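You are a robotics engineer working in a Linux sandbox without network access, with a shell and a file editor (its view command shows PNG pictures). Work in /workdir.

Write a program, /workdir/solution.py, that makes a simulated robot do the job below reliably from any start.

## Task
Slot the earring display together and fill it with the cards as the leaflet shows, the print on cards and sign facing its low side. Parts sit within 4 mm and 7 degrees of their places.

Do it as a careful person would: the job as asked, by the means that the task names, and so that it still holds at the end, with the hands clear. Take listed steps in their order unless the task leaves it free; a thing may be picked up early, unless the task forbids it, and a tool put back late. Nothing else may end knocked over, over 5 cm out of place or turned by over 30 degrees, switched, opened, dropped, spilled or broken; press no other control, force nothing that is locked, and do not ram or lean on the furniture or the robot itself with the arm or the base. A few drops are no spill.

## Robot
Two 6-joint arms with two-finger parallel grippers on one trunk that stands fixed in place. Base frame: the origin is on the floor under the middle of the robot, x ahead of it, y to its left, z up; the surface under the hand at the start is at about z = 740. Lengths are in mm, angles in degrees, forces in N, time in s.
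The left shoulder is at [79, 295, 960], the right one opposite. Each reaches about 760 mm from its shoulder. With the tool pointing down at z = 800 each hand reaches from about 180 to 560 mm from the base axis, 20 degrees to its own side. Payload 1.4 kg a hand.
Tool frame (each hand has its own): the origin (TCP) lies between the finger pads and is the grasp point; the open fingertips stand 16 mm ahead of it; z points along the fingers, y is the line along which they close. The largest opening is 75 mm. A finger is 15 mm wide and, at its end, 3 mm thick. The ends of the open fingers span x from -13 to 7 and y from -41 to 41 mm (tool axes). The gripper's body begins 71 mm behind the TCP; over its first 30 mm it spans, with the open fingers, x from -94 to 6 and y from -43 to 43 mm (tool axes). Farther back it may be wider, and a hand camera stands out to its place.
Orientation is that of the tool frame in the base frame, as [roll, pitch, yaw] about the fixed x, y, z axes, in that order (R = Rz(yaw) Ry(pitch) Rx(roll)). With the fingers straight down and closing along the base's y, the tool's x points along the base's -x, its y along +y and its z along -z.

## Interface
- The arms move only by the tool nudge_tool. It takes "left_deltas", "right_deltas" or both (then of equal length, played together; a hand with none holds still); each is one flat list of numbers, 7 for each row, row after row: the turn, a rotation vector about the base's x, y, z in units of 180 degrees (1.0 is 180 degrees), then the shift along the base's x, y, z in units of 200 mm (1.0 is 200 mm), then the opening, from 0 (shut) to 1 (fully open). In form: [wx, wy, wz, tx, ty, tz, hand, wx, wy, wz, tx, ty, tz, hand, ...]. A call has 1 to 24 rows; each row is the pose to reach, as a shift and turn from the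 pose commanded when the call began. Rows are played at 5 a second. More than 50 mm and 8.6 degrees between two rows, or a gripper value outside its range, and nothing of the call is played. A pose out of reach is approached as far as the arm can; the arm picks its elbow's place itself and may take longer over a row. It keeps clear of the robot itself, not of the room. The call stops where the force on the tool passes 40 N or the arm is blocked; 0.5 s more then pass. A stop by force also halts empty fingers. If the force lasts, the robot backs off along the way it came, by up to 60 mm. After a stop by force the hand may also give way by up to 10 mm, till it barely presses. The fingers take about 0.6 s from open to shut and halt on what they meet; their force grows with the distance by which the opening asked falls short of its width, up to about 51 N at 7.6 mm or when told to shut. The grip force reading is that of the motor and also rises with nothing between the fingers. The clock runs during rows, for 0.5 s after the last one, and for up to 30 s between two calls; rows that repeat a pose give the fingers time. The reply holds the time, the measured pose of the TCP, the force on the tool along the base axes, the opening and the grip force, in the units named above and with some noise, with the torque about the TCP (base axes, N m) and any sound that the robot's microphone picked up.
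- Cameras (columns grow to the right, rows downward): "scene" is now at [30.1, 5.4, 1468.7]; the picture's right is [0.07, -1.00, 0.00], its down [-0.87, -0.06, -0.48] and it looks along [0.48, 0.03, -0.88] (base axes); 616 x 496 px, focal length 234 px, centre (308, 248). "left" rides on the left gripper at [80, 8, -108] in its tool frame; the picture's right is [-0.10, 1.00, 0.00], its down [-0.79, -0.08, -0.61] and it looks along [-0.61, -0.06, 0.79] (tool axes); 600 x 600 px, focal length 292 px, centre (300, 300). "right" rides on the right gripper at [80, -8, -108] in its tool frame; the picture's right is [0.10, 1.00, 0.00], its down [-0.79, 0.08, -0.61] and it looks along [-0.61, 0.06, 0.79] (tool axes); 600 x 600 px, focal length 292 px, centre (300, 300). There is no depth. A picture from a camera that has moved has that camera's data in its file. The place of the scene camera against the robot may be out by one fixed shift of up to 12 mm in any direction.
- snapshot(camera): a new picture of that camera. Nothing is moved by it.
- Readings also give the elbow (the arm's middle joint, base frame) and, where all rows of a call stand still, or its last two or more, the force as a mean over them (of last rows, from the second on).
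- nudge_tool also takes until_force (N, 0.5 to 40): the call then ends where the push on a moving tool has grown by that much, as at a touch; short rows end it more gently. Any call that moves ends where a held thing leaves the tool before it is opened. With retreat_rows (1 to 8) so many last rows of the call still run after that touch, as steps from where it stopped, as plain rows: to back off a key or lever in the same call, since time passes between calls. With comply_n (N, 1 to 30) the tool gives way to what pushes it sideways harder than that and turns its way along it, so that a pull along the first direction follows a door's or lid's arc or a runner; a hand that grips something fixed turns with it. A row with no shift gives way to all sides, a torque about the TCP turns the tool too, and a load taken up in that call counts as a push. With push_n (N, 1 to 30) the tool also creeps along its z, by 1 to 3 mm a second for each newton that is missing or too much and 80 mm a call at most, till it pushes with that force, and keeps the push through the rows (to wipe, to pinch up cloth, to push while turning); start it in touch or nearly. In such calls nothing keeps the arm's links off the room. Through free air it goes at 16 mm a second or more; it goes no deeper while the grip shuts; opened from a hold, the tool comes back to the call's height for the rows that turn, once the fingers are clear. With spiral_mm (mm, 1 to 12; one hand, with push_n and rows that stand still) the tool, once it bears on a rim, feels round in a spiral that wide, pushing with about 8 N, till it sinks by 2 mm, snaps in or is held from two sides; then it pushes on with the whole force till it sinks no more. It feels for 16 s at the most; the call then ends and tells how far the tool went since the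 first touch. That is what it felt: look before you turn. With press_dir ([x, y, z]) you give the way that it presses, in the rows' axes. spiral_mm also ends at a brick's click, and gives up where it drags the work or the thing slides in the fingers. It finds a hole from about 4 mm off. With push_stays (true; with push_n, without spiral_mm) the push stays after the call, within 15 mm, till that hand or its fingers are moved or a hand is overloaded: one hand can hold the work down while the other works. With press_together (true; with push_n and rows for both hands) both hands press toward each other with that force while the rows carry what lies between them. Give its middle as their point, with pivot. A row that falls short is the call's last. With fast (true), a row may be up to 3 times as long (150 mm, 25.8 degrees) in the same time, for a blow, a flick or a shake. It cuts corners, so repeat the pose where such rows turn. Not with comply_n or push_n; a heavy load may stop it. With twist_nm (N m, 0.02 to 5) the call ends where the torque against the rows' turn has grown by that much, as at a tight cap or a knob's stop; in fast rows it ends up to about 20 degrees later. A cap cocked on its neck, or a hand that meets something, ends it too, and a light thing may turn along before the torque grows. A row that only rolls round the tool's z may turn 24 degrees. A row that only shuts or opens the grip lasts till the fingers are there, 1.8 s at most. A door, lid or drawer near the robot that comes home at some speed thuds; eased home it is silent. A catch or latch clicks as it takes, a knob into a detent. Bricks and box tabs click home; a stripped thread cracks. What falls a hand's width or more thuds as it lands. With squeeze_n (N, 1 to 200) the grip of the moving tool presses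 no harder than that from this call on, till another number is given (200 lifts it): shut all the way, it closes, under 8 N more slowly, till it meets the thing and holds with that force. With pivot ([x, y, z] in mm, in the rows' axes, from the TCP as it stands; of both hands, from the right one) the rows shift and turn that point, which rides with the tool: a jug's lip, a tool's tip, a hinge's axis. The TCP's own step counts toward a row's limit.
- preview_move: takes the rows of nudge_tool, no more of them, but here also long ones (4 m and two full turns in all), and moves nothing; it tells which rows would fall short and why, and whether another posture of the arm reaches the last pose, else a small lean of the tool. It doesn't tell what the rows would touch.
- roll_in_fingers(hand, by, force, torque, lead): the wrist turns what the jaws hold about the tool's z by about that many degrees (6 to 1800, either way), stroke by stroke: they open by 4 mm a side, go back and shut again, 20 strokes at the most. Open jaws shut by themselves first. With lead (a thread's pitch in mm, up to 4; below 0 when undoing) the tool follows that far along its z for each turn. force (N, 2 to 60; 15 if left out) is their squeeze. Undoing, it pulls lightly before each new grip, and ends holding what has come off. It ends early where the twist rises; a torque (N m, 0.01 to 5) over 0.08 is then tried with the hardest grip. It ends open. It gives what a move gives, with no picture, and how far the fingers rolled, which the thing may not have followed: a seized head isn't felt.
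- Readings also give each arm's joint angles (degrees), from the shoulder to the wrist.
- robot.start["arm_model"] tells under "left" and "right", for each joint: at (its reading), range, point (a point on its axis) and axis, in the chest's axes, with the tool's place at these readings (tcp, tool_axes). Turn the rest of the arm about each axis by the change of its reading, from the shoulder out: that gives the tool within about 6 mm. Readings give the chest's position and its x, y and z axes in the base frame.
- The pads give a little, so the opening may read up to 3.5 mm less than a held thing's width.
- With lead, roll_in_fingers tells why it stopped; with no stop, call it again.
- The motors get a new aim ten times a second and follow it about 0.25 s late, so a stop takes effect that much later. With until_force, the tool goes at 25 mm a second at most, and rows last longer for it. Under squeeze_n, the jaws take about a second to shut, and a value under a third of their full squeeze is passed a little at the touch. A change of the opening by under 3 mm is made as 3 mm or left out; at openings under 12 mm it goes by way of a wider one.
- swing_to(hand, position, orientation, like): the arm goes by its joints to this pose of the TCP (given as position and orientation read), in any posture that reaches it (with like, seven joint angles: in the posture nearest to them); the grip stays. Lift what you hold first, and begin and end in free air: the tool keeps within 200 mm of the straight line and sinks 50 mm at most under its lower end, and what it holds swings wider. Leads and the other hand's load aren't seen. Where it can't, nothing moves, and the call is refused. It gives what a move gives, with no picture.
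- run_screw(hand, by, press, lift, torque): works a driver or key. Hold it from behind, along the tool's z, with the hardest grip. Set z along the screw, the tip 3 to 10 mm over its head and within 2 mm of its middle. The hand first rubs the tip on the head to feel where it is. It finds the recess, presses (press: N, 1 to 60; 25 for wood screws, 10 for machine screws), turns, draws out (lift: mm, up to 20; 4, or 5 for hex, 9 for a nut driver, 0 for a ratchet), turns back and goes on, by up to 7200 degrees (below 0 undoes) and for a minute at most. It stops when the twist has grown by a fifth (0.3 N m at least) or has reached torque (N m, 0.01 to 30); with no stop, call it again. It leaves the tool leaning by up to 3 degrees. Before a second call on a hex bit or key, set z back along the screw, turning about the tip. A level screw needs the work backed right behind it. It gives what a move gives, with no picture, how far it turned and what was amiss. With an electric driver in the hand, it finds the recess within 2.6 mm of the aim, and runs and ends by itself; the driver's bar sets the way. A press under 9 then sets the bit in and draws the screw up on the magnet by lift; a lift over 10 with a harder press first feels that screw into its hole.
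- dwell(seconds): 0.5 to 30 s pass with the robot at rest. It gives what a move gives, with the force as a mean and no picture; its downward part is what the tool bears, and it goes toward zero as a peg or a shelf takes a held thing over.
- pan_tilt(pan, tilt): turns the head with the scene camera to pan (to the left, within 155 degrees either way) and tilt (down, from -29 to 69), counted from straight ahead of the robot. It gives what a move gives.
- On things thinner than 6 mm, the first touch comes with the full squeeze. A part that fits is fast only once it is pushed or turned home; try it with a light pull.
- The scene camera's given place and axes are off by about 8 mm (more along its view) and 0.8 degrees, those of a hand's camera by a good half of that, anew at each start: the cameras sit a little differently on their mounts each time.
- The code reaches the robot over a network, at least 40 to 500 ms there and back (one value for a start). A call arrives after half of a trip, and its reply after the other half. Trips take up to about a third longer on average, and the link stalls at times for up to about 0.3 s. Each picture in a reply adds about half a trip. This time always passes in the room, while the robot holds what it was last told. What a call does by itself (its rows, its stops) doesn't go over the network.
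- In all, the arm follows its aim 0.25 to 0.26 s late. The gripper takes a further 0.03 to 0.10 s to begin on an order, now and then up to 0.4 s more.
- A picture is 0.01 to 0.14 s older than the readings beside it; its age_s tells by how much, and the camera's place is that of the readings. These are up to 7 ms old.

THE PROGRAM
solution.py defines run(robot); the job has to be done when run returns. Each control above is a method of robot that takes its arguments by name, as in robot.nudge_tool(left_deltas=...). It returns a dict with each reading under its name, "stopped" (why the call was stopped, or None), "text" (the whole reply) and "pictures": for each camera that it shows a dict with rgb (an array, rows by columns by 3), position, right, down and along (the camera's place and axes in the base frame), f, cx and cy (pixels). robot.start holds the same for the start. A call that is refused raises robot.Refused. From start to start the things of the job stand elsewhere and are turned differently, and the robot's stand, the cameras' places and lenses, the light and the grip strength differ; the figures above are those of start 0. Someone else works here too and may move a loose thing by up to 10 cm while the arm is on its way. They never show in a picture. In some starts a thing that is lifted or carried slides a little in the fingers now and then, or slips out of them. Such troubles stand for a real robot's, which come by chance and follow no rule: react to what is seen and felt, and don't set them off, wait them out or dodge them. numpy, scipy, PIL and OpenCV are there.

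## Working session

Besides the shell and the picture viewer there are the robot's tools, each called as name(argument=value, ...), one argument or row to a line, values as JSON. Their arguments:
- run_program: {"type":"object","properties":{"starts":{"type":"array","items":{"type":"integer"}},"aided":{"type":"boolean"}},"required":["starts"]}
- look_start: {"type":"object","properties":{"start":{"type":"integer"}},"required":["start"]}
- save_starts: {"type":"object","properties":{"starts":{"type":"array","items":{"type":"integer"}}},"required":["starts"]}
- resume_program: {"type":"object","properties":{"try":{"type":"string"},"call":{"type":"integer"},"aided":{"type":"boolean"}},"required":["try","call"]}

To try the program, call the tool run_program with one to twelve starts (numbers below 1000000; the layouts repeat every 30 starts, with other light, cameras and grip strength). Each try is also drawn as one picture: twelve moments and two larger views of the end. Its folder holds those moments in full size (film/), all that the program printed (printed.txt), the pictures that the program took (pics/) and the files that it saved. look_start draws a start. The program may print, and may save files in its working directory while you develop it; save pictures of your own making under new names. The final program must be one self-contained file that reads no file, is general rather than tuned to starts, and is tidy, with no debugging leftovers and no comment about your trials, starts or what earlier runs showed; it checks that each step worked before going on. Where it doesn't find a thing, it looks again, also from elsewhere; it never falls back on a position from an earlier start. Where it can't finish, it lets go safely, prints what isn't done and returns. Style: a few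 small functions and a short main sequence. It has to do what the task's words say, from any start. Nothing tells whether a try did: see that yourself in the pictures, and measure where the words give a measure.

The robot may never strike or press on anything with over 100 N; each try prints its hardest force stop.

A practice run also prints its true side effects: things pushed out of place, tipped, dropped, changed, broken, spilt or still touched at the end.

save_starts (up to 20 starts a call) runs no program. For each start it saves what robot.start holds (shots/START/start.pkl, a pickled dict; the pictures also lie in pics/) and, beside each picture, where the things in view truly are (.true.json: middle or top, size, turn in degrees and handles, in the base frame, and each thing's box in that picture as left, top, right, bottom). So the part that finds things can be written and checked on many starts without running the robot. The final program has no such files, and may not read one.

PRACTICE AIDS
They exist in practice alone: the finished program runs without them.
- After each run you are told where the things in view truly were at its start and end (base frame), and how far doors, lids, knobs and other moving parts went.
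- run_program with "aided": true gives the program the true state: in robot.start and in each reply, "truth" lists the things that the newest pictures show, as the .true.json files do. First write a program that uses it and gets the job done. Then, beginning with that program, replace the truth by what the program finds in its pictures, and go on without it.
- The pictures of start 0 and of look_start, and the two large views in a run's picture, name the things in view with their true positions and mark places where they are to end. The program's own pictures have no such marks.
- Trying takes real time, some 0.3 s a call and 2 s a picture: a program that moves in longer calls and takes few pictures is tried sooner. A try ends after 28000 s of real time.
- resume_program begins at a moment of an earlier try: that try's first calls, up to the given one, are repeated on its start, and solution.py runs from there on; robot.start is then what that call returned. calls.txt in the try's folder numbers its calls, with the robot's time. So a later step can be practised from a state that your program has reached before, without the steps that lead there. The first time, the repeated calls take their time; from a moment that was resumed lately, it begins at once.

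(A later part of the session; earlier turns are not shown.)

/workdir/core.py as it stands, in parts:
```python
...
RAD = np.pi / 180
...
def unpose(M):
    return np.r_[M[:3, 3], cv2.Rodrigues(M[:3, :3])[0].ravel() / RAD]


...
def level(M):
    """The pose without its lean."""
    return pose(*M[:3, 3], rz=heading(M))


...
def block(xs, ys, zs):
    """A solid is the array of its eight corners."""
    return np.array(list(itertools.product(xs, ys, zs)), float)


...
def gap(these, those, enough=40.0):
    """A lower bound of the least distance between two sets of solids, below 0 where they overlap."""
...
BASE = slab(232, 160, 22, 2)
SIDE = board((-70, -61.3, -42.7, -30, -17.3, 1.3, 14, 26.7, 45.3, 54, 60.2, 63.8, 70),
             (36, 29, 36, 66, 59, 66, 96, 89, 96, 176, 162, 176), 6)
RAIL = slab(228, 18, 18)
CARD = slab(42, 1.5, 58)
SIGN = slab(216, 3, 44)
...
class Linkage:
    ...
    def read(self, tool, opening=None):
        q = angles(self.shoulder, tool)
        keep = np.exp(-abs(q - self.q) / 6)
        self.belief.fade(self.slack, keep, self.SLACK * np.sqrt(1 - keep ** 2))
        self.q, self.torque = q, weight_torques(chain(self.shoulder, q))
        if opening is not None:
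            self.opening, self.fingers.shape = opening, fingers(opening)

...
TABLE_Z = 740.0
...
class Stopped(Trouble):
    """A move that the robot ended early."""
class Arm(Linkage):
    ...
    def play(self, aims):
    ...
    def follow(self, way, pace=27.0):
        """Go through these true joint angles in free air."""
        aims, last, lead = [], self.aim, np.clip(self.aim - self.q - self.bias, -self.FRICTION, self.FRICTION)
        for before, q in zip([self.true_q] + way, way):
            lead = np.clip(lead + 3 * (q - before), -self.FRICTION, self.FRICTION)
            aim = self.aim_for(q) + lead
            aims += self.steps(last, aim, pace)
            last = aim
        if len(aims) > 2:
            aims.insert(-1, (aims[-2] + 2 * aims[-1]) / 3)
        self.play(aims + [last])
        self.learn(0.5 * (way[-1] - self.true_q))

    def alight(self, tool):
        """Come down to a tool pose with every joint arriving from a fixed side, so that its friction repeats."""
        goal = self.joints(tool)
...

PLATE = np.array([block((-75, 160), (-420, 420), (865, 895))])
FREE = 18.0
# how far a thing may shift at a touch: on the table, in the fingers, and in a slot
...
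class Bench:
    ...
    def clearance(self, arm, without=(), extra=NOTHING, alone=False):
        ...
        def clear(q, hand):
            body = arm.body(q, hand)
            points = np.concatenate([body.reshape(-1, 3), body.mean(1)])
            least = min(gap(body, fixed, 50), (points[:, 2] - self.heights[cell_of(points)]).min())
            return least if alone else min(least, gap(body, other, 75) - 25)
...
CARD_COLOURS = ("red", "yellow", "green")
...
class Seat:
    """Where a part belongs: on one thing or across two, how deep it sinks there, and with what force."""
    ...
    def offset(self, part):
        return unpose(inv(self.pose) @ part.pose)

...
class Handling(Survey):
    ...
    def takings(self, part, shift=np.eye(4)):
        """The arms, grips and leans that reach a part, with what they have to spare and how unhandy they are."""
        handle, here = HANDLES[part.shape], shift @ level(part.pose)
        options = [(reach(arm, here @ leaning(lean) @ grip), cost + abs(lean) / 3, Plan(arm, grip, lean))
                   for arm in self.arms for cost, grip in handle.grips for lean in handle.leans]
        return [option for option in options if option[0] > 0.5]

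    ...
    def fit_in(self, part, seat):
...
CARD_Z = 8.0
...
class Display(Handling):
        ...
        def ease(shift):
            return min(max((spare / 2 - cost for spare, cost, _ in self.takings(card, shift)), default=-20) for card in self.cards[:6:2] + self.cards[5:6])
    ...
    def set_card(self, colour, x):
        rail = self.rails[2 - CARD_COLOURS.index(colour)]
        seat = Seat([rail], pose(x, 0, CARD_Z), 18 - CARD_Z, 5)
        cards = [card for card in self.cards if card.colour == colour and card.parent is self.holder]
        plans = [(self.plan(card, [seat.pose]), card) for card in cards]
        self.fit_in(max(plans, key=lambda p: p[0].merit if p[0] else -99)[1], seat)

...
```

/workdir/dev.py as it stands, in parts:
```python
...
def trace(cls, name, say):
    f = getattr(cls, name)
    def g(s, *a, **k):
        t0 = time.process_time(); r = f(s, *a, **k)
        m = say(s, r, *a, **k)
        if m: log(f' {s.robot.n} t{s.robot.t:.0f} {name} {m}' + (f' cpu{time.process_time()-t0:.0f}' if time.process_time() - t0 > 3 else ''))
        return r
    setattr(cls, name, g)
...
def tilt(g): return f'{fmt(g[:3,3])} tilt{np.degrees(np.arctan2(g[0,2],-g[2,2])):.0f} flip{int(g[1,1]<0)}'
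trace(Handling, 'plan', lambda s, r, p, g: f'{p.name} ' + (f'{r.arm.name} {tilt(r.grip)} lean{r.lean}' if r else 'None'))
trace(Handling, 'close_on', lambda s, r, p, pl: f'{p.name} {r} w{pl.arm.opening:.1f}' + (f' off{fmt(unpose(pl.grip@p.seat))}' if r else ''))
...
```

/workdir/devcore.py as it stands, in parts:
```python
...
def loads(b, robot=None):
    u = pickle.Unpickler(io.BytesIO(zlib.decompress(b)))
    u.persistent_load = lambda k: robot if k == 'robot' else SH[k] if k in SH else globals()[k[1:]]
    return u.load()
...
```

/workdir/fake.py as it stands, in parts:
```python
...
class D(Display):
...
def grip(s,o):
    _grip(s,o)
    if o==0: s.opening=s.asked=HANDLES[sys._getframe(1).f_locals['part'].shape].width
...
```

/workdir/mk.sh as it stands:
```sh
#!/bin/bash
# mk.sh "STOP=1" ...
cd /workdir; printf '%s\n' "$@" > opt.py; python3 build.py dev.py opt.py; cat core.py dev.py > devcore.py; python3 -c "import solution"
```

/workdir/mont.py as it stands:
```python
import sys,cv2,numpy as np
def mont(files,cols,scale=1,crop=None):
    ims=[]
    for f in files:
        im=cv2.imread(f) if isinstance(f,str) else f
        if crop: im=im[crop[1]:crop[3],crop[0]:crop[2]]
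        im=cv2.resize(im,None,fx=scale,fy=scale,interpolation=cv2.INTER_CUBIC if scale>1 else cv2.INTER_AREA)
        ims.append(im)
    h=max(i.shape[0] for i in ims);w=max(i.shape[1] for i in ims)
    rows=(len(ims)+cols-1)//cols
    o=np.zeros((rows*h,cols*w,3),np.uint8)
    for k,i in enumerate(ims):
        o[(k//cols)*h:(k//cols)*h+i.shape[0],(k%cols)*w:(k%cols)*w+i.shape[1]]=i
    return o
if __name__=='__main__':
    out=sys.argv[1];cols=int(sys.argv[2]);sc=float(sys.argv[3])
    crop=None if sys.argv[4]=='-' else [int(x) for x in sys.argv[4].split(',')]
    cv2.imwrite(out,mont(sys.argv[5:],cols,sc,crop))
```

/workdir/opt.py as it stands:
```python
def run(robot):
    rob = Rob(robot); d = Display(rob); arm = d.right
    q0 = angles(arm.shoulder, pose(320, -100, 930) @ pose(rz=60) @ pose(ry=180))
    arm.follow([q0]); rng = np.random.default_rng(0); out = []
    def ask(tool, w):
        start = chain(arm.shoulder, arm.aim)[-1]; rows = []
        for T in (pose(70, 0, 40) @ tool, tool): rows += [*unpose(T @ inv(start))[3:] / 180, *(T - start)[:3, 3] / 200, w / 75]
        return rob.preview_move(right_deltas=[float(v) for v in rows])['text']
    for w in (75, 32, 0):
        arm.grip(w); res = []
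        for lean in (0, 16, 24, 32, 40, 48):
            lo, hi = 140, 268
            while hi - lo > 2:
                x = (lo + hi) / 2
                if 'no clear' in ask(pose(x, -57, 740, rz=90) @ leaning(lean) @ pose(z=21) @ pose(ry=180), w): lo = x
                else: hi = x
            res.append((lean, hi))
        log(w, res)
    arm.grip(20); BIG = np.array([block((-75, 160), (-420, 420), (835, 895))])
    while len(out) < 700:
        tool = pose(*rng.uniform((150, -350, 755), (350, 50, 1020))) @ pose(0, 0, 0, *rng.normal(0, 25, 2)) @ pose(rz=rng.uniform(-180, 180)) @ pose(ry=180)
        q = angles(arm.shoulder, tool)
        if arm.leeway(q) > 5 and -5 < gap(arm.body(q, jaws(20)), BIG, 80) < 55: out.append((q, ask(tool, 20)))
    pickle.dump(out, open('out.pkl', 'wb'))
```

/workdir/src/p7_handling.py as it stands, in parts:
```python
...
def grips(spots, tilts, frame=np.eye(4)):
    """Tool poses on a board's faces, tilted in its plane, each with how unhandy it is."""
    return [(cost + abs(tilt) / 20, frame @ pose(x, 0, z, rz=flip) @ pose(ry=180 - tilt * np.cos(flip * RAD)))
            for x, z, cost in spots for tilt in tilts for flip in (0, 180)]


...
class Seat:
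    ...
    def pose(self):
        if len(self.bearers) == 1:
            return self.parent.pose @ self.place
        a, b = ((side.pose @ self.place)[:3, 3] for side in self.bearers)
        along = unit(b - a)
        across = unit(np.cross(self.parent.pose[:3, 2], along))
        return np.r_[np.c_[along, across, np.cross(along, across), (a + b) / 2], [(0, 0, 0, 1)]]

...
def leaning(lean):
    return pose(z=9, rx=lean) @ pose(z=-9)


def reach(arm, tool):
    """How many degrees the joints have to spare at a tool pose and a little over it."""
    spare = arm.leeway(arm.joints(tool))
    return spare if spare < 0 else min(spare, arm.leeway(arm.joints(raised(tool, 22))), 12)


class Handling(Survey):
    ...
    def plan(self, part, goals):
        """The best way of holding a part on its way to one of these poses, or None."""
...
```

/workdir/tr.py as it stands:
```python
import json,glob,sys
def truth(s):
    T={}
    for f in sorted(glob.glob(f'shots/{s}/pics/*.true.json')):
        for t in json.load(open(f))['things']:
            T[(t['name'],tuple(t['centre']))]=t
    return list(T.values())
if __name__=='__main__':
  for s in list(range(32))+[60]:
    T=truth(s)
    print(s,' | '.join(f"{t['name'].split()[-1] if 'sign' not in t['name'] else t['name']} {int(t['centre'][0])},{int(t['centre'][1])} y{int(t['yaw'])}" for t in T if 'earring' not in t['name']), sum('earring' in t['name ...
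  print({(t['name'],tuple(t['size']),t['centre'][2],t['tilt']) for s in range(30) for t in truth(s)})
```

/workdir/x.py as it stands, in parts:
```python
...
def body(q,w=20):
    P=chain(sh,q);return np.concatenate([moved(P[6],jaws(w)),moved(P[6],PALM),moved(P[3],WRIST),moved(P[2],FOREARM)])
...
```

```bash
cd /workdir && cat src/p7*.py src/p8*.py
```

```text
# ---------------------------------------------------------------- taking and setting in parts

def grips(spots, tilts, frame=np.eye(4)):
    """Tool poses on a board's faces, tilted in its plane, each with how unhandy it is."""
    return [(cost + abs(tilt) / 20, frame @ pose(x, 0, z, rz=flip) @ pose(ry=180 - tilt * np.cos(flip * RAD)))
            for x, z, cost in spots for tilt in tilts for flip in (0, 180)]


# how a part is held: the grips, how the hand may lean out of its plane, and the fingers' gap, open and shut
Handle = namedtuple("Handle", "grips leans opening width")
HANDLES = {
    SIDE: Handle(grips([(22, 88, 0), (25, 95, 0.5), (15, 82, 0.5), (32, 86, 0.5)], (25, 32, 39, 46, 53)), (0,), 20, 6),
    RAIL: Handle(grips([(x, z, abs(x) / 25 + z - 20) for x in (0, -30, 30, -60, 60) for z in (20, 23)], (0, -15, 15, -28, 28, -40, 40)),
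                 (0, -8, 8, -16, 16, -24, 24), 32, 18),
    CARD: Handle(grips([(0, 59, 0)], (0, -10, 10, -20, 20, -30, 30)), (0, -3, 3), 14, 1.5),
    SIGN: Handle(grips([(x, 42, abs(x) / 25) for x in (0, -25, 25, -50, 50)], (0, -12, 12, -24, 24, -36, 36, -48, 48)), (0,), 16, 3),
    BASE: Handle([grip for end in (0, 180) for grip in grips([(x, 29, abs(x) / 40) for x in (0, -40, 40)], (0, -20, 20, -35, 35),
                                                             pose(rz=end) @ pose(112, rz=90))], (0,), 22, 12.5)}
Plan = namedtuple("Plan", "arm grip lean goal merit", defaults=(None, 0))
# where to try a part next that has not gone in, along and across its slot
NUDGES = [(0, 0), (0, 0), (0, 0.8), (0, -0.8), (1.2, 0), (-1.2, 0), (0, 1.6), (0, -1.6)] * 2


class Seat:
    """Where a part belongs: on one thing or across two, how deep it sinks there, and with what force."""

    def __init__(self, bearers, place, depth, force):
        self.bearers, self.place, self.depth, self.force = bearers, place, depth, force
        self.parent = bearers[0] if len(bearers) == 1 else bearers[0].parent
        self.anchors = list({self.parent.bearer, *bearers})

    @property
    def pose(self):
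        if len(self.bearers) == 1:
            return self.parent.pose @ self.place
        a, b = ((side.pose @ self.place)[:3, 3] for side in self.bearers)
        along = unit(b - a)
        across = unit(np.cross(self.parent.pose[:3, 2], along))
        return np.r_[np.c_[along, across, np.cross(along, across), (a + b) / 2], [(0, 0, 0, 1)]]

    def offset(self, part):
        return unpose(inv(self.pose) @ part.pose)

    def height(self, part):
        """How far the higher end of a part is from being home."""
        off = self.offset(part)
        return off[2] + abs(off[4]) * RAD * min(part.shape.size[0] / 2, 100)

    def holds(self, part):
        return abs(self.height(part)) < 2.6 and (abs(self.offset(part)) < (3, 2.5, 2.5, 6, 3, 3)).all()


def leaning(lean):
    return pose(z=9, rx=lean) @ pose(z=-9)


def reach(arm, tool):
    """How many degrees the joints have to spare at a tool pose and a little over it."""
    spare = arm.leeway(arm.joints(tool))
    return spare if spare < 0 else min(spare, arm.leeway(arm.joints(raised(tool, 22))), 12)


class Handling(Survey):
    """Takes parts from where they are to their seats."""

    def takings(self, part, shift=np.eye(4)):
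        """The arms, grips and leans that reach a part, with what they have to spare and how unhandy they are."""
        handle, here = HANDLES[part.shape], shift @ level(part.pose)
        options = [(reach(arm, here @ leaning(lean) @ grip), cost + abs(lean) / 3, Plan(arm, grip, lean))
                   for arm in self.arms for cost, grip in handle.grips for lean in handle.leans]
        return [option for option in options if option[0] > 0.5]

    def bare_way(self, arm, part, place, tool):
        """The way of the open hand from a part at a place out to free air, and the room on it."""
        solids = moved(place, part.shape.solids) if part is not self.base else NOTHING
        clear = self.clearance(arm, [part], solids, alone=True)
        return self.way_out(arm, clear, tool, jaws(HANDLES[part.shape].opening))

    def laden_way(self, arm, part, grip, tool):
        """The way of the hand with a part from over its place out to free air, and the room on it."""
        hand = np.concatenate([jaws(part.shape.size[1]), moved(inv(grip), part.shape.solids)])
        return self.way_out(arm, self.clearance(arm, [part], alone=True), tool, hand, 20)

    def plan(self, part, goals):
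        """The best way of holding a part on its way to one of these poses, or None."""
        here, options, best = level(part.pose), [], None
        for spare, cost, plan in self.takings(part):
            for goal in goals:
                least = min(spare, reach(plan.arm, goal @ plan.grip))
                if least > 0.5:
                    options.append(plan._replace(goal=goal, merit=least / 2 - cost))
        for plan in sorted(options, key=lambda option: -option.merit):
            arm, grip, lean, goal, merit = plan
            room, tool, need = 8, here @ leaning(lean) @ grip, max(best.merit - merit, 0) if best else 0
            for way, *where in ((self.bare_way, here, tool), (self.bare_way, goal, goal @ grip),
                                (self.laden_way, grip, tool), (self.laden_way, grip, goal @ grip)):
                if room > need:
                    room = min(room, way(arm, part, *where)[1])
            if room > need:
                best = plan._replace(merit=merit + room)
        return best

    def withdraw(self, arm, part):
        """Open the fingers and take them away from a part."""
        arm.grip(HANDLES[part.shape].opening)
        way = self.bare_way(arm, part, part.pose, arm.pose)[0]
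        arm.follow(way[1:] if way else [arm.joints(raised(arm.pose, height)) for height in (10, 25, 40)], pace=16)
        arm.claim = NOTHING

    def close_on(self, part, plan):
        """Put the fingers round a part and shut them; False if it is not there."""
        arm, grip, handle, bearer = plan.arm, leaning(plan.lean) @ plan.grip, HANDLES[part.shape], part.bearer
        way = self.bare_way(arm, part, level(part.pose), level(part.pose) @ grip)[0]
        if way is None:
            return False
        arm.grip(handle.opening)
        self.travel(arm, way[-1], way)
        if not self.confirm(arm, bearer):
            return False
        way = self.bare_way(arm, part, level(part.pose), level(part.pose) @ grip)[0] or way
        if len(way) > 4:
            arm.follow(way[:2:-1], pace=16)
            if not self.confirm(arm, bearer):
                return False
        over = arm.tool(way[2])[:3, 3] - arm.tool(way[0])[:3, 3]
        arm.hover(pose(*over) @ level(part.pose), grip, (1.5, 1.0, 2.5, 1, 1, 1))
        arm.pull(level(part.pose) @ grip)
        if (arm.pose @ inv(grip) - part.pose)[2, 3] > 1.5:
            arm.pull(level(part.pose) @ grip)
        off = unpose(grip @ inv(arm.pose) @ level(part.pose)) * (1, 0, 1, 0, 1, 0)
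        arm.grip(0)
        self.touch(bearer, 4)
        if not max(handle.width - 2.5, 0.3) < arm.opening < handle.width + 1.5:
            self.withdraw(arm, part)
            return False
        part.put(arm, inv(plan.grip) @ pose(*off), 1.3 * PINCHED)
        arm.held = part
        return True

    def take(self, part, goals):
        """Lift a part so that it can go to one of these poses; gives the arm and that pose."""
        for _ in range(4):
            plan = self.plan(part, goals())
            if plan is None:
                raise Trouble(f"the {part.name} is out of reach")
            if self.close_on(part, plan):
                arm = plan.arm
                rise = [arm.joints(raised(arm.pose, height)) for height in (4, 10)]
                arm.follow(rise + (self.laden_way(arm, part, inv(part.seat), arm.pose)[0] or []), pace=12)
                return arm, plan.goal
        raise Trouble(f"the {part.name} could not be taken")

    def carry(self, arm, part, goal):
        """Bring a held part to a little over a pose."""
        grip = inv(part.seat)
        way = self.laden_way(arm, part, grip, goal @ grip)[0]
        if way is None:
            raise Trouble(f"no way to the place of the {part.name}")
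        self.travel(arm, way[-1], way)
        arm.claim = arm.body(way[-1], arm.hand)
        arm.follow(way[::-1], pace=16)
        part.doubt(3 * PINCHED)

    def release(self, arm, part, parent, sigma):
        arm.relax()
        part.put(parent, inv(parent.pose) @ part.pose, sigma)
        arm.held = None
        self.withdraw(arm, part)

    def inspect(self, arm, part):
        """See from both hands how a part stands on the display or to it."""
        self.touch(self.base, 0.7)
        part.doubt(self.slack(part))
        return [self.look(self.view(eye))[part] or 0 for eye in (self.other(arm), arm)]

    def press_home(self, arm, part, seat):
        """Press a part that has entered its seat until it is seen to be home."""
        for force in (seat.force, 1.8 * seat.force):
            arm.press(part.pose[:3, 3], force)
            arm.press(part.pose[:3, 3], 1)
            self.inspect(arm, part)
            if seat.height(part) < 2.2:
                return True
        return False

    def insert(self, arm, part, seat):
        """Lower a held part at its seat until it goes in, and press it home."""
        tolerance = (0.7, 0.5, 2.5, 1.0, 0.6, 60 / part.shape.size[0])
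        for attempt, nudge in enumerate(NUDGES):
            if attempt % 4 == 0:
                self.watch(self.other(arm), part, seat.anchors, elsewhere=attempt > 0)
                self.inspect(arm, part)
            arm.hover(seat.pose @ pose(*nudge, seat.depth + 5), inv(part.seat), 3)
            self.inspect(arm, part)
            arm.hover(seat.pose @ pose(*nudge, seat.depth + 4), inv(part.seat), tolerance)
            arm.pull(seat.pose @ pose(*nudge, seat.depth - 8) @ inv(part.seat))
            seat.offset(part)
            arm.press(part.pose[:3, 3], 3)
            if seat.offset(part)[2] < seat.depth - (5.5 if part.shape is RAIL else 3.5) and self.press_home(arm, part, seat):
                return
            arm.relax()
            arm.follow([arm.joints(raised(arm.pose, height)) for height in np.linspace(3, seat.depth + 7 - seat.offset(part)[2], 3)], pace=10)
        raise Trouble(f"the {part.name} does not go in")

    def fit_in(self, part, seat):
        turns = (0, 180) if part.shape is RAIL else (0,)
        arm, goal = self.take(part, lambda: [seat.pose @ pose(rz=turn) for turn in turns])
        if goal[:3, 0] @ seat.pose[:3, 0] < 0:
            part.put(arm, part.seat @ pose(rz=180), 1.3 * PINCHED)
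        self.carry(arm, part, raised(seat.pose, seat.depth - 5))
        self.insert(arm, part, seat)
        self.release(arm, part, seat.parent, 1.5 * SLOTTED[part.shape])
        self.seats[part] = seat
        self.inspect(arm, part)
        self.mend(part)

    def mend(self, part):
        """Press a part home again if it does not sit right."""
        seat = self.seats[part]
        for _ in range(3):
            if seat.holds(part):
                return
            plan = self.plan(part, [seat.pose])
            if plan and self.close_on(part, plan):
                plan.arm.claim = plan.arm.solids
                self.watch(self.other(plan.arm), part, seat.anchors)
                self.press_home(plan.arm, part, seat)
                self.release(plan.arm, part, seat.parent, 1.5 * SLOTTED[part.shape])
                self.inspect(plan.arm, part)
        if not seat.holds(part):
            raise Trouble(f"the {part.name} does not sit right")


# ---------------------------------------------------------------- the display

SIDE_Z = 7.5
NOTCHES = ((-52, 25), (-8, 55), (36, 85))
CARD_Z = 8.0
POST_NOTCH = (62, 162)
# on the base: the two sides, the sign, and the cards in the corners
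PLACES = ([pose(x, 0, SIDE_Z, rz=90) for x in (-100, 100)] + [pose(0, POST_NOTCH[0], SIDE_Z + POST_NOTCH[1])]
          + [pose(x, y, SIDE_Z + z + CARD_Z) for x in (-62, 62) for y, z in NOTCHES[::2]])


def footprint(place, shape, border):
    """Points all over the ground that a thing covers, with a border."""
    x, y = shape.size[:2] / 2 + border
    return moved(place, np.mgrid[-x:x:21j, -y:y:9j, :1].reshape(3, -1).T)


def slide(stops):
    """Close poses on the table through these poses."""
    path = []
    for a, b in zip(stops, stops[1:]):
        shift, turn = (b - a)[:3, 3], heading(inv(a) @ b)
        count = int((norm(shift) + 2 * abs(turn)) / 12) + 1
        path += [pose(*shift * k / count) @ a @ pose(rz=turn * k / count) for k in range(1, count + 1)]
    return path


class Display(Handling):
    """The steps of the leaflet."""

    def handiness(self, site, takings):
        """How well the hardest part can be set in with the base at a site."""
        least = 99
        for place, options in zip(PLACES, takings):
            best = -99
            for spare, cost, plan in options:
                if spare / 2 - cost > best < least:
                    there = reach(plan.arm, site @ place @ plan.grip)
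                    best = max(best, min(spare, there) / 2 - cost if there > 1 else -99)
            least = min(least, best)
        return least

    def path_to(self, site):
        """A way for the base to slide to a site past the holders, or None."""
        here, holders = level(self.base.pose), np.concatenate([self.stand.solids, self.holder.solids])
        need = min(12, gap(self.base.solids, holders) - 1)
        for size in np.linspace(0, 1, 60):
            end = site if abs(heading(inv(here) @ site)) < 90 + 20 * size * self.random.normal() else site @ pose(rz=180)
            direct = slide([here, end])
            middle = pose(*self.random.normal(0, 70 * size, 2)) @ direct[len(direct) // 2] @ pose(rz=self.random.normal(0, 40 * size))
            path = slide([here, middle, end])
            if all(gap(moved(place, BASE.solids), holders) > need and self.free[cell_of(footprint(place, BASE, -5))].all() for place in path):
                return path
        return None

    def in_the_way(self, path):
        swept = np.concatenate([moved(place, BASE.solids) for place in path])
        return [rail for rail in self.rails if gap(rail.solids, swept) < 25], swept

    def choose_path(self):
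        """The way of the base to a site where the hands reach all seats."""
        takings = [self.takings(part) for part in self.sides + [self.sign] + self.cards[3:5] * 2]
        holders, sites = np.concatenate([self.stand.solids, self.holder.solids]), []
        for x, y, yaw in self.random.uniform((260, -130, -120), (440, 90, -65), (500, 3)):
            site = pose(x, y, self.table.pose[2, 3], rz=yaw)
            room = gap(moved(site, BASE.solids), holders)
            if room > 15 and self.free[cell_of(footprint(site, BASE, 5))].all():
                sites.append((self.handiness(site, takings) + room / 30, site))
        best = -50, None
        for merit, site in sorted(sites, key=lambda s: -s[0])[:60]:
            for part, place in zip(self.sides + [self.sign], PLACES):
                plan = self.plan(part, [site @ place]) if merit > best[0] else None
                merit = min(merit, plan.merit - 6) if plan else -99
            path = self.path_to(site) if merit > best[0] else None
            if path:
                best = max(best, (merit - len(path) / 30 - 0.2 * len(self.in_the_way(path)[0]), path), key=lambda b: b[0])
        if best[1] is None:
            raise Trouble("there is no place within reach to build the display")
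        return best[1]

    def put_aside(self, rail, swept):
        """Lay a rail where it is easy to take and out of the way of the base."""
        others, places = np.concatenate([self.solids(rail), swept]), []
        for x, y, yaw in self.random.uniform((230, -560, -180), (560, 560, 180), (1500, 3)):
            place = pose(x, y, self.table.pose[2, 3], rz=yaw)
            room = gap(moved(place, RAIL.solids), others, 70)
            if room > 30 and self.free[cell_of(footprint(place, RAIL, 20))].all():
                spare = max(reach(arm, place @ grip) for arm in self.arms for _, grip in HANDLES[RAIL].grips[:2])
                places.append((room / 10 + spare - norm((place - rail.pose)[:3, 3]) / 150, place))
        places = [place for _, place in sorted(places, key=lambda p: -p[0])]
        for first in range(0, len(places), 4):
            if self.plan(rail, places[first:first + 4]):
                arm, goal = self.take(rail, lambda: places[first:first + 4])
                self.carry(arm, rail, raised(goal, -8))
                self.look(self.view(arm))
                arm.hover(raised(goal, 5), inv(rail.seat), (4, 4, 2.5, 1.5, 0.8, 3))
                arm.pull(raised(arm.pose, goal[2, 3] - rail.pose[2, 3] - 2))
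                self.release(arm, rail, self.table, ROUGH)
                rail.put(self.table, self.lying(rail.pose), ROUGH)
                return self.confirm(arm, rail)
        raise Trouble("there is no room to put a rail aside")

    def hauling(self, path):
        """The hold on an end wall of the base that takes it farthest along a path."""
        best = -99, None
        for spare, cost, plan in self.takings(self.base):
            arm, clear, steps = plan.arm, self.clearance(plan.arm, [self.base], alone=True), 0
            for place in path:
                q = arm.joints(place @ plan.grip)
                if arm.leeway(q) < 4 or clear(q, jaws(22)) < 7:
                    break
                steps += 1
            merit = steps + spare / 4 - cost
            if steps and merit > best[0] and self.bare_way(arm, self.base, None, self.base.pose @ plan.grip)[1] > 2:
                best = merit, plan._replace(goal=path[:steps])
        if best[1] is None:
            raise Trouble("the base is out of reach")
        return best[1]

    def haul(self, plan):
        """Slide the base by an end wall."""
        base, arm = self.base, plan.arm
        self.travel(arm, arm.true_q, [arm.joints(place @ plan.grip) for place in plan.goal])
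        if not self.close_on(base, plan):
            return False
        for place in plan.goal + plan.goal[-1:] * 4:
            if place is not plan.goal[-1] or norm(unpose(inv(place) @ base.pose)[[0, 1, 5]]) > 3:
                arm.pull(place @ inv(base.seat))
        self.release(arm, base, self.table, ROUGH)
        base.put(self.table, self.lying(base.pose), ROUGH)
        return self.confirm(arm, base)

    def set_base(self):
        """Slide the base to where both hands can work on it, its front towards the robot."""
        path = self.choose_path()
        for _ in range(10):
            off = unpose(inv(path[-1]) @ self.base.pose)
            if norm(off[:2]) < 10 and abs(off[5]) < 3:
                if self.base.pose[0, 1] < 0:
                    self.base.put(self.table, self.base.seat @ pose(rz=180), LYING)
                return
            rails, swept = self.in_the_way(path)
            if rails:
                self.put_aside(rails[0], swept)
            else:
                self.haul(self.hauling(path))
                path = self.path_to(path[-1]) or self.choose_path()
        raise Trouble("the base does not slide to its place")

    def set_side(self, number):
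        self.fit_in(self.sides[number], Seat([self.base], PLACES[number], 22 - SIDE_Z, 11))

    def set_rail(self, number):
        y, z = NOTCHES[number]
        seat, loose = Seat(self.sides, pose(y, 0, z), 11, 6), self.rails[number:]
        rail = next((r for r in loose if self.plan(r, [seat.pose, seat.pose @ pose(rz=180)])), None)
        if rail is None:
            rail = loose[0]
            self.put_aside(rail, NOTHING)
        self.rails[number:] = [rail] + [r for r in loose if r is not rail]
        self.fit_in(rail, seat)
        for part in self.seats:
            self.mend(part)

    def draw_holder(self):
        """Draw the card holder a little nearer, by one of its cards, if some of them are hard to reach."""
        def ease(shift):
            return min(max((spare / 2 - cost for spare, cost, _ in self.takings(card, shift)), default=-20) for card in self.cards[:6:2] + self.cards[5:6])
        holder, card = self.holder, self.cards[4]
        shifts = [pose(far * np.cos(turn * RAD), far * np.sin(turn * RAD)) for far in (18, 28, 38) for turn in range(120, 241, 15)]
        shifts = [shift for shift in shifts if gap(moved(shift, holder.solids), self.solids(*self.group(holder))) > 12]
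        shift = max([np.eye(4)] + shifts, key=lambda s: min(ease(s), 2.5) - norm(s[:3, 3]) / 25)
        plan = self.plan(card, [shift @ level(card.pose)]) if shift[:3, 3].any() else None
        slot, place = card.local, shift @ holder.pose
        if plan and self.close_on(card, plan):
            for step in slide([holder.pose, place]) + [place] * 3:
                if step is not place or norm((card.pose - place @ slot)[:2, 3]) > 3:
                    plan.arm.pull(step @ slot @ inv(card.seat))
            holder.put(self.table, self.lying(card.pose @ inv(slot)), ROUGH)
            plan.arm.relax()
            card.put(holder, slot, SLOTTED[CARD])
            plan.arm.held = None
            self.withdraw(plan.arm, card)
            self.confirm(plan.arm, holder)

    def set_card(self, colour, x):
        rail = self.rails[2 - CARD_COLOURS.index(colour)]
        seat = Seat([rail], pose(x, 0, CARD_Z), 18 - CARD_Z, 5)
        cards = [card for card in self.cards if card.colour == colour and card.parent is self.holder]
        plans = [(self.plan(card, [seat.pose]), card) for card in cards]
        self.fit_in(max(plans, key=lambda p: p[0].merit if p[0] else -99)[1], seat)

    def set_sign(self):
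        self.fit_in(self.sign, Seat(self.sides, pose(POST_NOTCH[0], 0, POST_NOTCH[1]), 14, 5))


def leaflet(display):
    """The steps in their order: what each is called, and how it is done."""
    return ([("finding the parts", display.survey, ()), ("the base", display.set_base, ())]
            + [(f"side {k + 1}", display.set_side, (k,)) for k in range(2)]
            + [(f"rail {k + 1}", display.set_rail, (k,)) for k in range(3)] + [("drawing the cards near", display.draw_holder, ())]
            + [(f"{colour} card {k + 1}", display.set_card, (colour, x)) for colour in CARD_COLOURS for k, x in enumerate((62, 0, -62))]
            + [("the sign", display.set_sign, ()), ("clearing the hands", display.park, ())])


def run(robot):
    display = Display(robot)
    steps = leaflet(display)
    try:
        while steps:
            steps[0][1](*steps[0][2])
            del steps[0]
    except (Trouble, robot.Refused) as trouble:
        print(f"Stopped, as {trouble}. Not done: {', '.join(step[0] for step in steps)}.")
```

```bash
cd /workdir && cat fake.py; cat v/fakeall.txt; cat lk.py; cat chk.py
```

```text
from devcore import *
import devcore
from tr import truth
from multiprocessing import Pool
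class Fake:
    class Refused(Exception): pass
    def __init__(s,S): s.start=S;s.p={n:pose_read(S,n) for n in('left','right')};s.n=0;s.t=0
    def pan_tilt(s,**k): pass
    def nudge_tool(s,**k):
        n='left' if 'left_deltas' in k else 'right';R=np.reshape(k[n+'_deltas'],(-1,7));s.n+=1;s.t+=len(R)/5+.8
        D=np.diff(np.r_[np.zeros((1,7)),R],axis=0);assert norm(D[:,3:6],axis=1).max()<.25
        r=R[-1];M=s.p[n].copy();M[:3,:3]=pose(0,0,0,*r[:3]*180)[:3,:3]@M[:3,:3];M[:3,3]+=r[3:6]*200;s.p[n]=M
        from scipy.spatial.transform import Rotation as Ro
        return {n+'_position':M[:3,3],n+'_orientation':Ro.from_matrix(M[:3,:3]).as_euler('xyz',True),n+'_gripper_width':r[6]*75,n+'_force':[0,0,0],'stopped':None}
Arm.FRICTION=Arm.FRICTION*0
class D(Display):
    def view(s,arm=None): s.robot.n+=1;return None
    def look(s,v): return {t:.8 for t in s.things}
    def insert(s,arm,part,seat):
        s.watch(s.other(arm),part,seat.anchors);arm.follow([arm.joints(seat.pose@inv(part.seat))]);s.robot.t+=20
Arm.alight=lambda s,tool:(s.follow([s.joints(tool)]),setattr(s,'errs',1))
_grip=Arm.grip
def grip(s,o):
    _grip(s,o)
    if o==0: s.opening=s.asked=HANDLES[sys._getframe(1).f_locals['part'].shape].width
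Arm.grip=grip
def make(st):
    S=pickle.load(open(f'shots/{st}/start.pkl','rb'));T=truth(st);d=D(Fake(S));get=lambda k:[t for t in T if k in t['name']]
    P=lambda t,dy=0:pose(*t['centre'][:2],0,rz=t['yaw']+dy)
    cs=get('earring card');H=P(cs[0]);c=np.mean([t['centre'] for t in cs],0);H[:2,3]=c[:2];assert len(cs)==9
    rails=get('rail')+[dict(centre=[171,-57],yaw=-89)]
    for t,M in zip([d.base,d.stand,d.holder]+d.rails,[P(get('base')[0]),P(max(get('stepped'),key=lambda t:t['centre'][1]),90),H@pose(0,3.4)]+[P(r) for r in rails]):
        t.put(d.table,M,LYING);d.things+=d.group(t)
    for c in d.cards: c.colour=min(cs,key=lambda t:norm(c.pose[:2,3]-t['centre'][:2]))['name'].split()[0];c.name=c.colour+' card'
    p=S['pictures']['scene'];d.head.local=camera_read(p);ys=d.stand.pose[1,3]
    free,H=lay_of_land(View(p,d.head),np.concatenate([d.solids()[1:],d.left.solids,d.right.solids]))
    box=(CELLS[...,0]>150)&(CELLS[...,0]<max(560,d.base.solids[...,0].max()+10))&(CELLS[...,1]>ys-130)&(CELLS[...,1]<d.holder.pose[1,3]+220)
    d.free=free|box;d.heights=np.where(box,740,np.minimum(H,np.where(CELLS[...,0]<600,800,1040)));d.margin=FREE;d.park();return d
def one(st):
    devcore.LOGF=open(f'v/fake{st}.txt','w');d=make(st);t0=time.process_time();fails=[]
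    for name,f,a in leaflet(d)[1:LAST]:
        log('STEP',name)
        try: f(*a)
        except Trouble as e:
            fails.append(f'{name}: {e}');open(f'v/fake{st}.z','wb').write(dumps(d.__dict__))
            if 'card' not in name or any(x.held for x in d.arms): break
    L=open(f'v/fake{st}.txt').read()
    return f"{st} site{fmt(unpose(d.base.pose)[[0,1,5]])} t{d.robot.t:.0f} cpu{time.process_time()-t0:.0f} hauls{L.count('hauling')} aside{L.count('close_on rail')-3} {fails}"
LAST=99
if __name__=='__main__':
    with Pool(2) as p:
        for r in p.imap(one,[int(a) for a in sys.argv[1:]] or range(30)): print(r,flush=True)
3 site[389.0 12.1 -86.4] t1036 cpu50 hauls1 aside1 []
4 site[290.6 -3.0 -90.5] t1233 cpu56 hauls1 aside3 []
6 site[311.9 -1.1 -89.5] t1167 cpu54 hauls1 aside3 []
7 site[325.2 -38.2 -90.2] t1063 cpu49 hauls1 aside1 []
11 site[311.9 -1.1 -89.5] t1230 cpu59 hauls2 aside3 []
14 site[358.4 -48.6 -86.7] t993 cpu42 hauls1 aside0 []
15 site[325.2 -38.2 -90.2] t1166 cpu53 hauls1 aside3 []
16 site[329.7 36.1 -82.1] t1135 cpu56 hauls1 aside3 []
18 site[318.8 -4.5 -84.1] t1145 cpu52 hauls1 aside3 []
19 site[311.9 -1.1 -89.5] t1170 cpu58 hauls1 aside3 []
20 site[367.0 -11.4 -119.5] t1103 cpu52 hauls1 aside2 []
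21 site[349.6 -57.2 -100.9] t1223 cpu49 hauls1 aside3 []
22 site[349.6 -57.2 -100.9] t1072 cpu52 hauls1 aside1 []
24 site[358.2 4.7 -86.4] t1037 cpu48 hauls1 aside1 []
25 site[346.3 -9.2 -103.9] t1107 cpu54 hauls1 aside2 []
26 site[318.8 -4.5 -84.1] t1168 cpu50 hauls1 aside3 []
27 site[372.5 -38.9 -86.2] t1108 cpu42 hauls1 aside1 []
28 site[358.2 4.7 -86.4] t1052 cpu46 hauls1 aside2 ['green card 3: the green card is out of reach']
29 site[326.4 -3.3 -89.0] t1146 cpu46 hauls2 aside2 []
23 site[349.6 -57.2 -100.9] t1064 cpu52 hauls1 aside0 []
# lk.py RUN n n n [-c crop thing] : replay looks and overlay
from devcore import *
import devcore,glob
from mont import mont
devcore.SAVE=False
def load(run,n):
    run=glob.glob(f'runs/{int(run):03d}_*')[0] if run.isdigit() else glob.glob('runs/*'+run)[0]
    d,who,p=loads(open(f'{run}/look{int(n):04d}.z','rb').read());p['rgb']=cv2.imdecode(p['rgb'],1)
    return d,View(p,d.head if who=='scene' else getattr(d,who).camera),who
def overlay(d,view,sc=1.5,crop=None,dots=True):
    im=np.ascontiguousarray(np.clip(view.rgb,0,255).astype(np.uint8)[:,:,::-1]);o0=np.zeros(2)
    if crop is not None:
        c=view.project(moved(inv(view.camera.pose),crop[0]));h=crop[1];o0=np.clip(c-h,0,np.array(im.shape[1::-1])-2*h).astype(int);im=im[o0[1]:o0[1]+2*h,o0[0]:o0[0]+2*h]
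    im=cv2.resize(im,None,fx=sc,fy=sc,interpolation=cv2.INTER_CUBIC)
    for t in d.things*dots:
        o=Outline(view,t.shape,t.belief.between(view.camera,t)[0],moved(inv(t.pose),d.screens(view.camera)))
        for u in (o.pixels+.5-o0)*sc:
            if 0<=u[1]<im.shape[0] and 0<=u[0]<im.shape[1]: im[int(u[1]),int(u[0])]=(255,0,255) if t.colour in('white','green') else (255,255,0)
    return im
if __name__=='__main__':
    A=[a for a in sys.argv[2:] if a[0]!='-'];F={a[1]:a[2:] for a in sys.argv[2:] if a[0]=='-'};ims=[]
    for n in A:
        d,v,who=load(sys.argv[1],n)
        if 'b' not in F: r=devcore._look(d,v);print(n,who,' '.join(f'{short(t)}{q*100:.0f}' for t,q in r.items() if q is not None))
        crop=None;sc=float(F.get('s',1))
        if 'c' in F:
            t=next((a.held for a in d.arms if a.held),d.base) if 't' not in F else eval('d.'+F['t']);crop=(moved(t.pose,np.array(eval(F.get('p','0,0,10')))),int(F['c']));sc=300*sc/crop[1]
        ims.append(overlay(d,v,sc,crop,'n' not in F))
    cv2.imwrite('v/a.png',mont(ims,int(F.get('w',2))))
from devcore import *
from tr import truth
import glob
for run in sorted(glob.glob(f'runs/{int(sys.argv[1]):03d}_*')):
    s=int(run.split('start')[1])
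    if not os.path.exists(run+'/ck01.z'): print(s,'none');continue
    d,k,n=loads(open(run+'/ck01.z','rb').read());T=truth(s%30);o=[];bad=0
    for t in [d.base]+d.rails+d.sides[:1]+d.cards:
        c=t.pose[:2,3];key={'base':'base','rail':'rail','side':'stepped'}.get(t.name,'earring card')
        m=min([x for x in T if key in x['name']],key=lambda x:norm(c-x['centre'][:2]))
        if t.shape is CARD: bad+=not m['name'].startswith(t.colour)
        if t.shape is not CARD or t is d.cards[4]: o.append(fmt(c-m['centre'][:2]))
    z=sum(w.endswith('0') and not w[-2].isdigit() for l in open(run+'/log.txt') if ' look ' in l for w in l.split()[4:])
    print(s,*o,'badcol',bad,'zeros',z,'tz',fmt(d.belief.x[d.table.index][2:3]))
```

```bash
cd /workdir && python3 - <<'E'
import re
def sub(f,a,b,n=1):
    s=open(f).read(); assert s.count(a)>=1,(f,a); 
    if n==1: assert s.count(a)==1,(f,a,s.count(a))
    open(f,'w').write(s.replace(a,b))
open('sub.py','w').write('''import glob
def sub(p,a,b,n=1):
    f=glob.glob(f'/workdir/src/p{p}_*')[0] if isinstance(p,int) else p
    s=open(f).read(); assert s.count(a)==n,(f,a,s.count(a))
    open(f,'w').write(s.replace(a,b))
''')
from sub import sub
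sub(5,"(865, 895))])\n","(835, 895))])\nSHOULDERS = np.array([block((15, 110), (y - 50, y + 50), (895, 1060)) for y in (-300, 300)])\n")
sub(5,"least = min(gap(body, fixed, 50), (points","least = min(gap(body, fixed, 50), gap(body[:-1], SHOULDERS, 50), (points")
sub(4,"""        self.play(aims + [last])
""","""        self.play(aims + [last])
        if norm((self.tool(way[-1]) - self.pose)[:3, 3]) > 25:
            self.aim = self.q + self.bias
            raise Stopped(f"the {self.name} arm fell short")
""")
sub(7,'''def grips(spots, tilts, frame=np.eye(4)):
    """Tool poses on a board's faces, tilted in its plane, each with how unhandy it is."""
    return [(cost + abs(tilt) / 20, frame @ pose(x, 0, z, rz=flip) @ pose(ry=180 - tilt * np.cos(flip * RAD)))
            for x, z, cost in spots for tilt in tilts for flip in (0, 180)]
''','''def grips(spots, tilts, frames=(np.eye(4),)):
    """Tool poses on a board's faces, tilted in its plane, each with how unhandy it is."""
    return [(cost + abs(tilt) / 20, frame @ pose(x, 0, z, rz=flip) @ pose(ry=180 - tilt * np.cos(flip * RAD)))
            for frame in frames for x, z, cost in spots for tilt in tilts for flip in (0, 180)]
''')
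s=open('src/p7_handling.py').read()
a=s.index('# how a part is held');b=s.index('# where to try a part next')
s=s[:a]+'''# how a part is held: the grips, and the fingers' gap, open and shut
Handle = namedtuple("Handle", "grips opening width")
HANDLES = {
    SIDE: Handle(grips([(22, 88, 0), (25, 95, 0.5), (15, 82, 0.5), (32, 86, 0.5)], (25, 32, 39, 46, 53)), 20, 6),
    RAIL: Handle(grips([(x, z, abs(x) / 25 + z - 20) for x in (0, -30, 30, -60, 60) for z in (20, 23)], (0, -15, 15, -28, 28, -40, 40))
                 + grips([(x, 13, 8 + abs(x) / 25) for x in (0, -50, 50)], (0, -25, 25),
                         [pose(z=8 + abs(lean) / 6, rx=lean) for lean in (-32, -22, -12, 12, 22, 32)]), 32, 18),
    CARD: Handle(grips([(0, 59, 0)], (0, -10, 10, -20, 20, -30, 30)), 14, 1.5),
    SIGN: Handle(grips([(x, 42, abs(x) / 25) for x in (0, -25, 25, -50, 50)], (0, -12, 12, -24, 24, -36, 36, -48, 48)), 16, 3),
    BASE: Handle(grips([(x, 29, abs(x) / 40) for x in (0, -40, 40)], (0, -20, 20, -35, 35),
                       [pose(112, rz=90), pose(-112, rz=-90)]), 22, 12.5)}
Plan = namedtuple("Plan", "arm grip goal merit", defaults=(None, 0))
'''+s[b:]
open('src/p7_handling.py','w').write(s)
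sub(7,'''def leaning(lean):
    return pose(z=9, rx=lean) @ pose(z=-9)


''','')
sub(7,'''        """The arms, grips and leans that reach a part, with what they have to spare and how unhandy they are."""
        handle, here = HANDLES[part.shape], shift @ level(part.pose)
        options = [(reach(arm, here @ leaning(lean) @ grip), cost + abs(lean) / 3, Plan(arm, grip, lean))
                   for arm in self.arms for cost, grip in handle.grips for lean in handle.leans]
''','''        """The arms and grips that reach a part, with what they have to spare and how unhandy they are."""
        here = shift @ level(part.pose)
        options = [(reach(arm, here @ grip), cost, Plan(arm, grip)) for arm in self.arms for cost, grip in HANDLES[part.shape].grips]
''')
sub(7,"                if least > 0.5:\n","                if least > 0.5 and (abs(plan.grip[2, 1]) < 0.1 or goal[2, 3] < TABLE_Z + 8):\n")
sub(7,"""            arm, grip, lean, goal, merit = plan
            room, tool, need = 8, here @ leaning(lean) @ grip,""","""            arm, grip, goal, merit = plan
            room, tool, need = 8, here @ grip,""")
sub(7,"plan.arm, leaning(plan.lean) @ plan.grip, HANDLES","plan.arm, plan.grip, HANDLES")
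sub(7,"< handle.width + 1.5:","< handle.width * (1 + abs(grip[2, 1])) + 1.5:")
sub('dev.py'," lean{r.lean}'"," lean{np.degrees(np.arcsin(r.grip[2,1])):.0f}'")
E
cp v/fake28.txt v/f28old.txt; grep -n -A6 "drawing" v/f28old.txt | cut -c1-150; ./mk.sh "STOP=99" && OMP_NUM_THREADS=1 python3 fake.py 13 23 28 0
```

```text
186:STEP drawing the cards near
187- 179 t478 plan green card left [0.0 0.0 59.0] tilt-0 flip1 lean0
188- 182 t488 go left n2 q[4, 58, 51, 71, 0, -103]
189- 186 t490 hover left n1 [-0.0 0.0 0.0 0.0 0.0 0.0]
190- 188 t493 close_on green card True w1.5 off[-0.0 0.0 0.0 0.0 0.0 0.0]
191- 189 t494 pull left [0.0 -0.0 0.0 0.0 0.0 0.0] F[0.0 0.0 0.0]
192- 190 t496 pull left [0.0 0.0 0.0 0.0 0.0 0.0] F[0.0 0.0 0.0]
13 site[395.9 -23.3 -81.0] t1028 cpu50 hauls1 aside1 []
23 site[349.6 -57.2 -100.9] t1181 cpu63 hauls1 aside2 []
28 site[358.2 4.7 -86.4] t1054 cpu53 hauls1 aside2 ['green card 3: the green card is out of reach']
0 site[306.2 -62.5 -89.2] t1139 cpu54 hauls1 aside2 []
```

```bash
cd /workdir && grep -n "plan .*card\|STEP .*card\|pull" v/fake28.txt | tail -42 | cut -c1-110; python3 - <<'E'
from fake import *
d=D.__new__(D); d.__dict__=loads(open('v/fake28.z','rb').read())
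print(unpose(d.holder.pose))
for c in d.cards:
    if c.parent is d.holder: print(c.name,c.pose[:3,3],[(round(s,1),c_,p.arm.name) for s,c_,p in d.takings(c)][:6])
E
```

```text
126: 64 t124 pull left [-0.0 0.0 0.0 0.0 0.0 0.0] F[0.0 0.0 0.0]
186:STEP drawing the cards near
187: 179 t479 plan green card left [0.0 0.0 59.0] tilt-0 flip1 lean0
191: 189 t496 pull left [0.0 -0.0 -0.0 0.0 0.0 0.0] F[0.0 0.0 0.0]
192: 190 t497 pull left [0.0 0.0 0.0 0.0 0.0 0.0] F[0.0 0.0 0.0]
193: 191 t499 pull left [-0.0 0.0 0.0 0.0 0.0 0.0] F[0.0 0.0 0.0]
194:STEP red card 1
195: 195 t503 plan red card left [0.0 0.0 59.0] tilt30 flip0 lean0
196: 195 t503 plan red card left [0.0 0.0 59.0] tilt20 flip0 lean0
197: 195 t503 plan red card left [0.0 0.0 59.0] tilt20 flip0 lean0
198: 195 t503 plan red card left [0.0 0.0 59.0] tilt20 flip0 lean0
206:STEP red card 2
207: 217 t572 plan red card left [0.0 0.0 59.0] tilt30 flip0 lean0
208: 217 t572 plan red card left [0.0 0.0 59.0] tilt10 flip0 lean0
209: 217 t572 plan red card left [0.0 0.0 59.0] tilt10 flip0 lean0
215:STEP red card 3
216: 236 t622 plan red card left [0.0 0.0 59.0] tilt30 flip0 lean0
217: 236 t622 plan red card left [0.0 0.0 59.0] tilt30 flip0 lean0
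223:STEP yellow card 1
224: 255 t676 plan yellow card left [0.0 0.0 59.0] tilt30 flip0 lean0
225: 255 t676 plan yellow card left [0.0 0.0 59.0] tilt10 flip0 lean0
226: 255 t676 plan yellow card left [0.0 0.0 59.0] tilt10 flip0 lean0
227: 255 t676 plan yellow card left [0.0 0.0 59.0] tilt10 flip0 lean0
235:STEP yellow card 2
236: 278 t745 plan yellow card left [0.0 0.0 59.0] tilt30 flip0 lean0
237: 278 t745 plan yellow card left [0.0 0.0 59.0] tilt0 flip0 lean0
238: 278 t745 plan yellow card left [0.0 0.0 59.0] tilt0 flip0 lean0
244:STEP yellow card 3
245: 297 t798 plan yellow card left [0.0 0.0 59.0] tilt30 flip0 lean0
246: 297 t798 plan yellow card left [0.0 0.0 59.0] tilt30 flip0 lean0
252:STEP green card 1
253: 316 t855 plan green card None
254: 316 t855 plan green card left [0.0 0.0 59.0] tilt0 flip0 lean0
255: 316 t855 plan green card left [0.0 0.0 59.0] tilt0 flip0 lean0
256: 316 t855 plan green card left [0.0 0.0 59.0] tilt0 flip0 lean0
262:STEP green card 2
263: 335 t909 plan green card None
264: 335 t909 plan green card left [0.0 0.0 59.0] tilt0 flip0 lean0
265: 335 t909 plan green card left [0.0 0.0 59.0] tilt0 flip0 lean0
271:STEP green card 3
272: 354 t964 plan green card None
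273: 354 t964 plan green card None
[541.47 296.99 740.     0.     0.   -73.  ]
green card [612.98 249.84 746.  ] [(np.float64(4.4), 1.0, 'left'), (np.float64(9.6), 1.5, 'left')]
```

```bash
cd /workdir && python3 - <<'E'
from sub import sub
sub(8,'''            return min(max((spare / 2 - cost for spare, cost, _ in self.takings(card, shift)), default=-20) for card in self.cards[:6:2] + self.cards[5:6])
''','''            return min(max(reach(arm, shift @ level(card.pose) @ grip) - 3 * cost for arm in self.arms for cost, grip in HANDLES[CARD].grips)
                       for card in self.cards)
''')
sub(8,"for far in (18, 28, 38)","for far in (20, 30, 40)")
sub(8,"key=lambda s: min(ease(s), 2.5) - norm(s[:3, 3]) / 25)","key=lambda s: min(ease(s), 6) - norm(s[:3, 3]) / 15)")
sub(8,'''    def set_card(self, colour, x):
        rail = self.rails[2 - CARD_COLOURS.index(colour)]
        seat = Seat([rail], pose(x, 0, CARD_Z), 18 - CARD_Z, 5)
        cards = [card for card in self.cards if card.colour == colour and card.parent is self.holder]
        plans = [(self.plan(card, [seat.pose]), card) for card in cards]
        self.fit_in(max(plans, key=lambda p: p[0].merit if p[0] else -99)[1], seat)
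''','''    def set_card(self, colour):
        """Set the card of a colour that is hardest to reach in the free slot that suits it best."""
        def merit(card, seat):
            plan = self.plan(card, [seat.pose])
            return plan.merit if plan else -99
        rail = self.rails[2 - CARD_COLOURS.index(colour)]
        seats = [Seat([rail], pose(x, 0, CARD_Z), 18 - CARD_Z, 5) for x in (-62, 0, 62)]
        seats = [seat for seat in seats if all(norm(seat.offset(part)[:3]) > 15 for part in self.seats if part.parent is rail)]
        cards = [card for card in self.cards if card.colour == colour and card not in self.seats]
        merits = np.array([[merit(card, seat) for seat in seats] for card in cards])
        k, j = min(zip(*linear_sum_assignment(np.exp(-merits / 4))), key=lambda pair: merits[pair])
        self.fit_in(cards[k], seats[j])
''')
sub(8,'''[(f"{colour} card {k + 1}", display.set_card, (colour, x)) for colour in CARD_COLOURS for k, x in enumerate((62, 0, -62))]''','''[(f"{colour} card {k + 1}", display.set_card, (colour,)) for colour in CARD_COLOURS for k in range(3)]''')
sub('dev.py',"trace(Handling, 'plan', lambda s, r, p, g: f'{p.name} ' + (","trace(Handling, 'plan', lambda s, r, p, g: sys._getframe(2).f_code.co_name in ('take', 'mend', 'draw_holder') and f'{p.name} ' + (")
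E
./mk.sh "STOP=99" && OMP_NUM_THREADS=1 python3 fake.py 28 0
```

```text
28 site[358.2 4.7 -86.4] t949 cpu51 hauls1 aside2 ['green card 1: the green card is out of reach', 'green card 2: the green card is out of reach', 'green card 3: the green card is out of reach']
0 site[306.2 -62.5 -89.2] t1176 cpu60 hauls1 aside2 []
```

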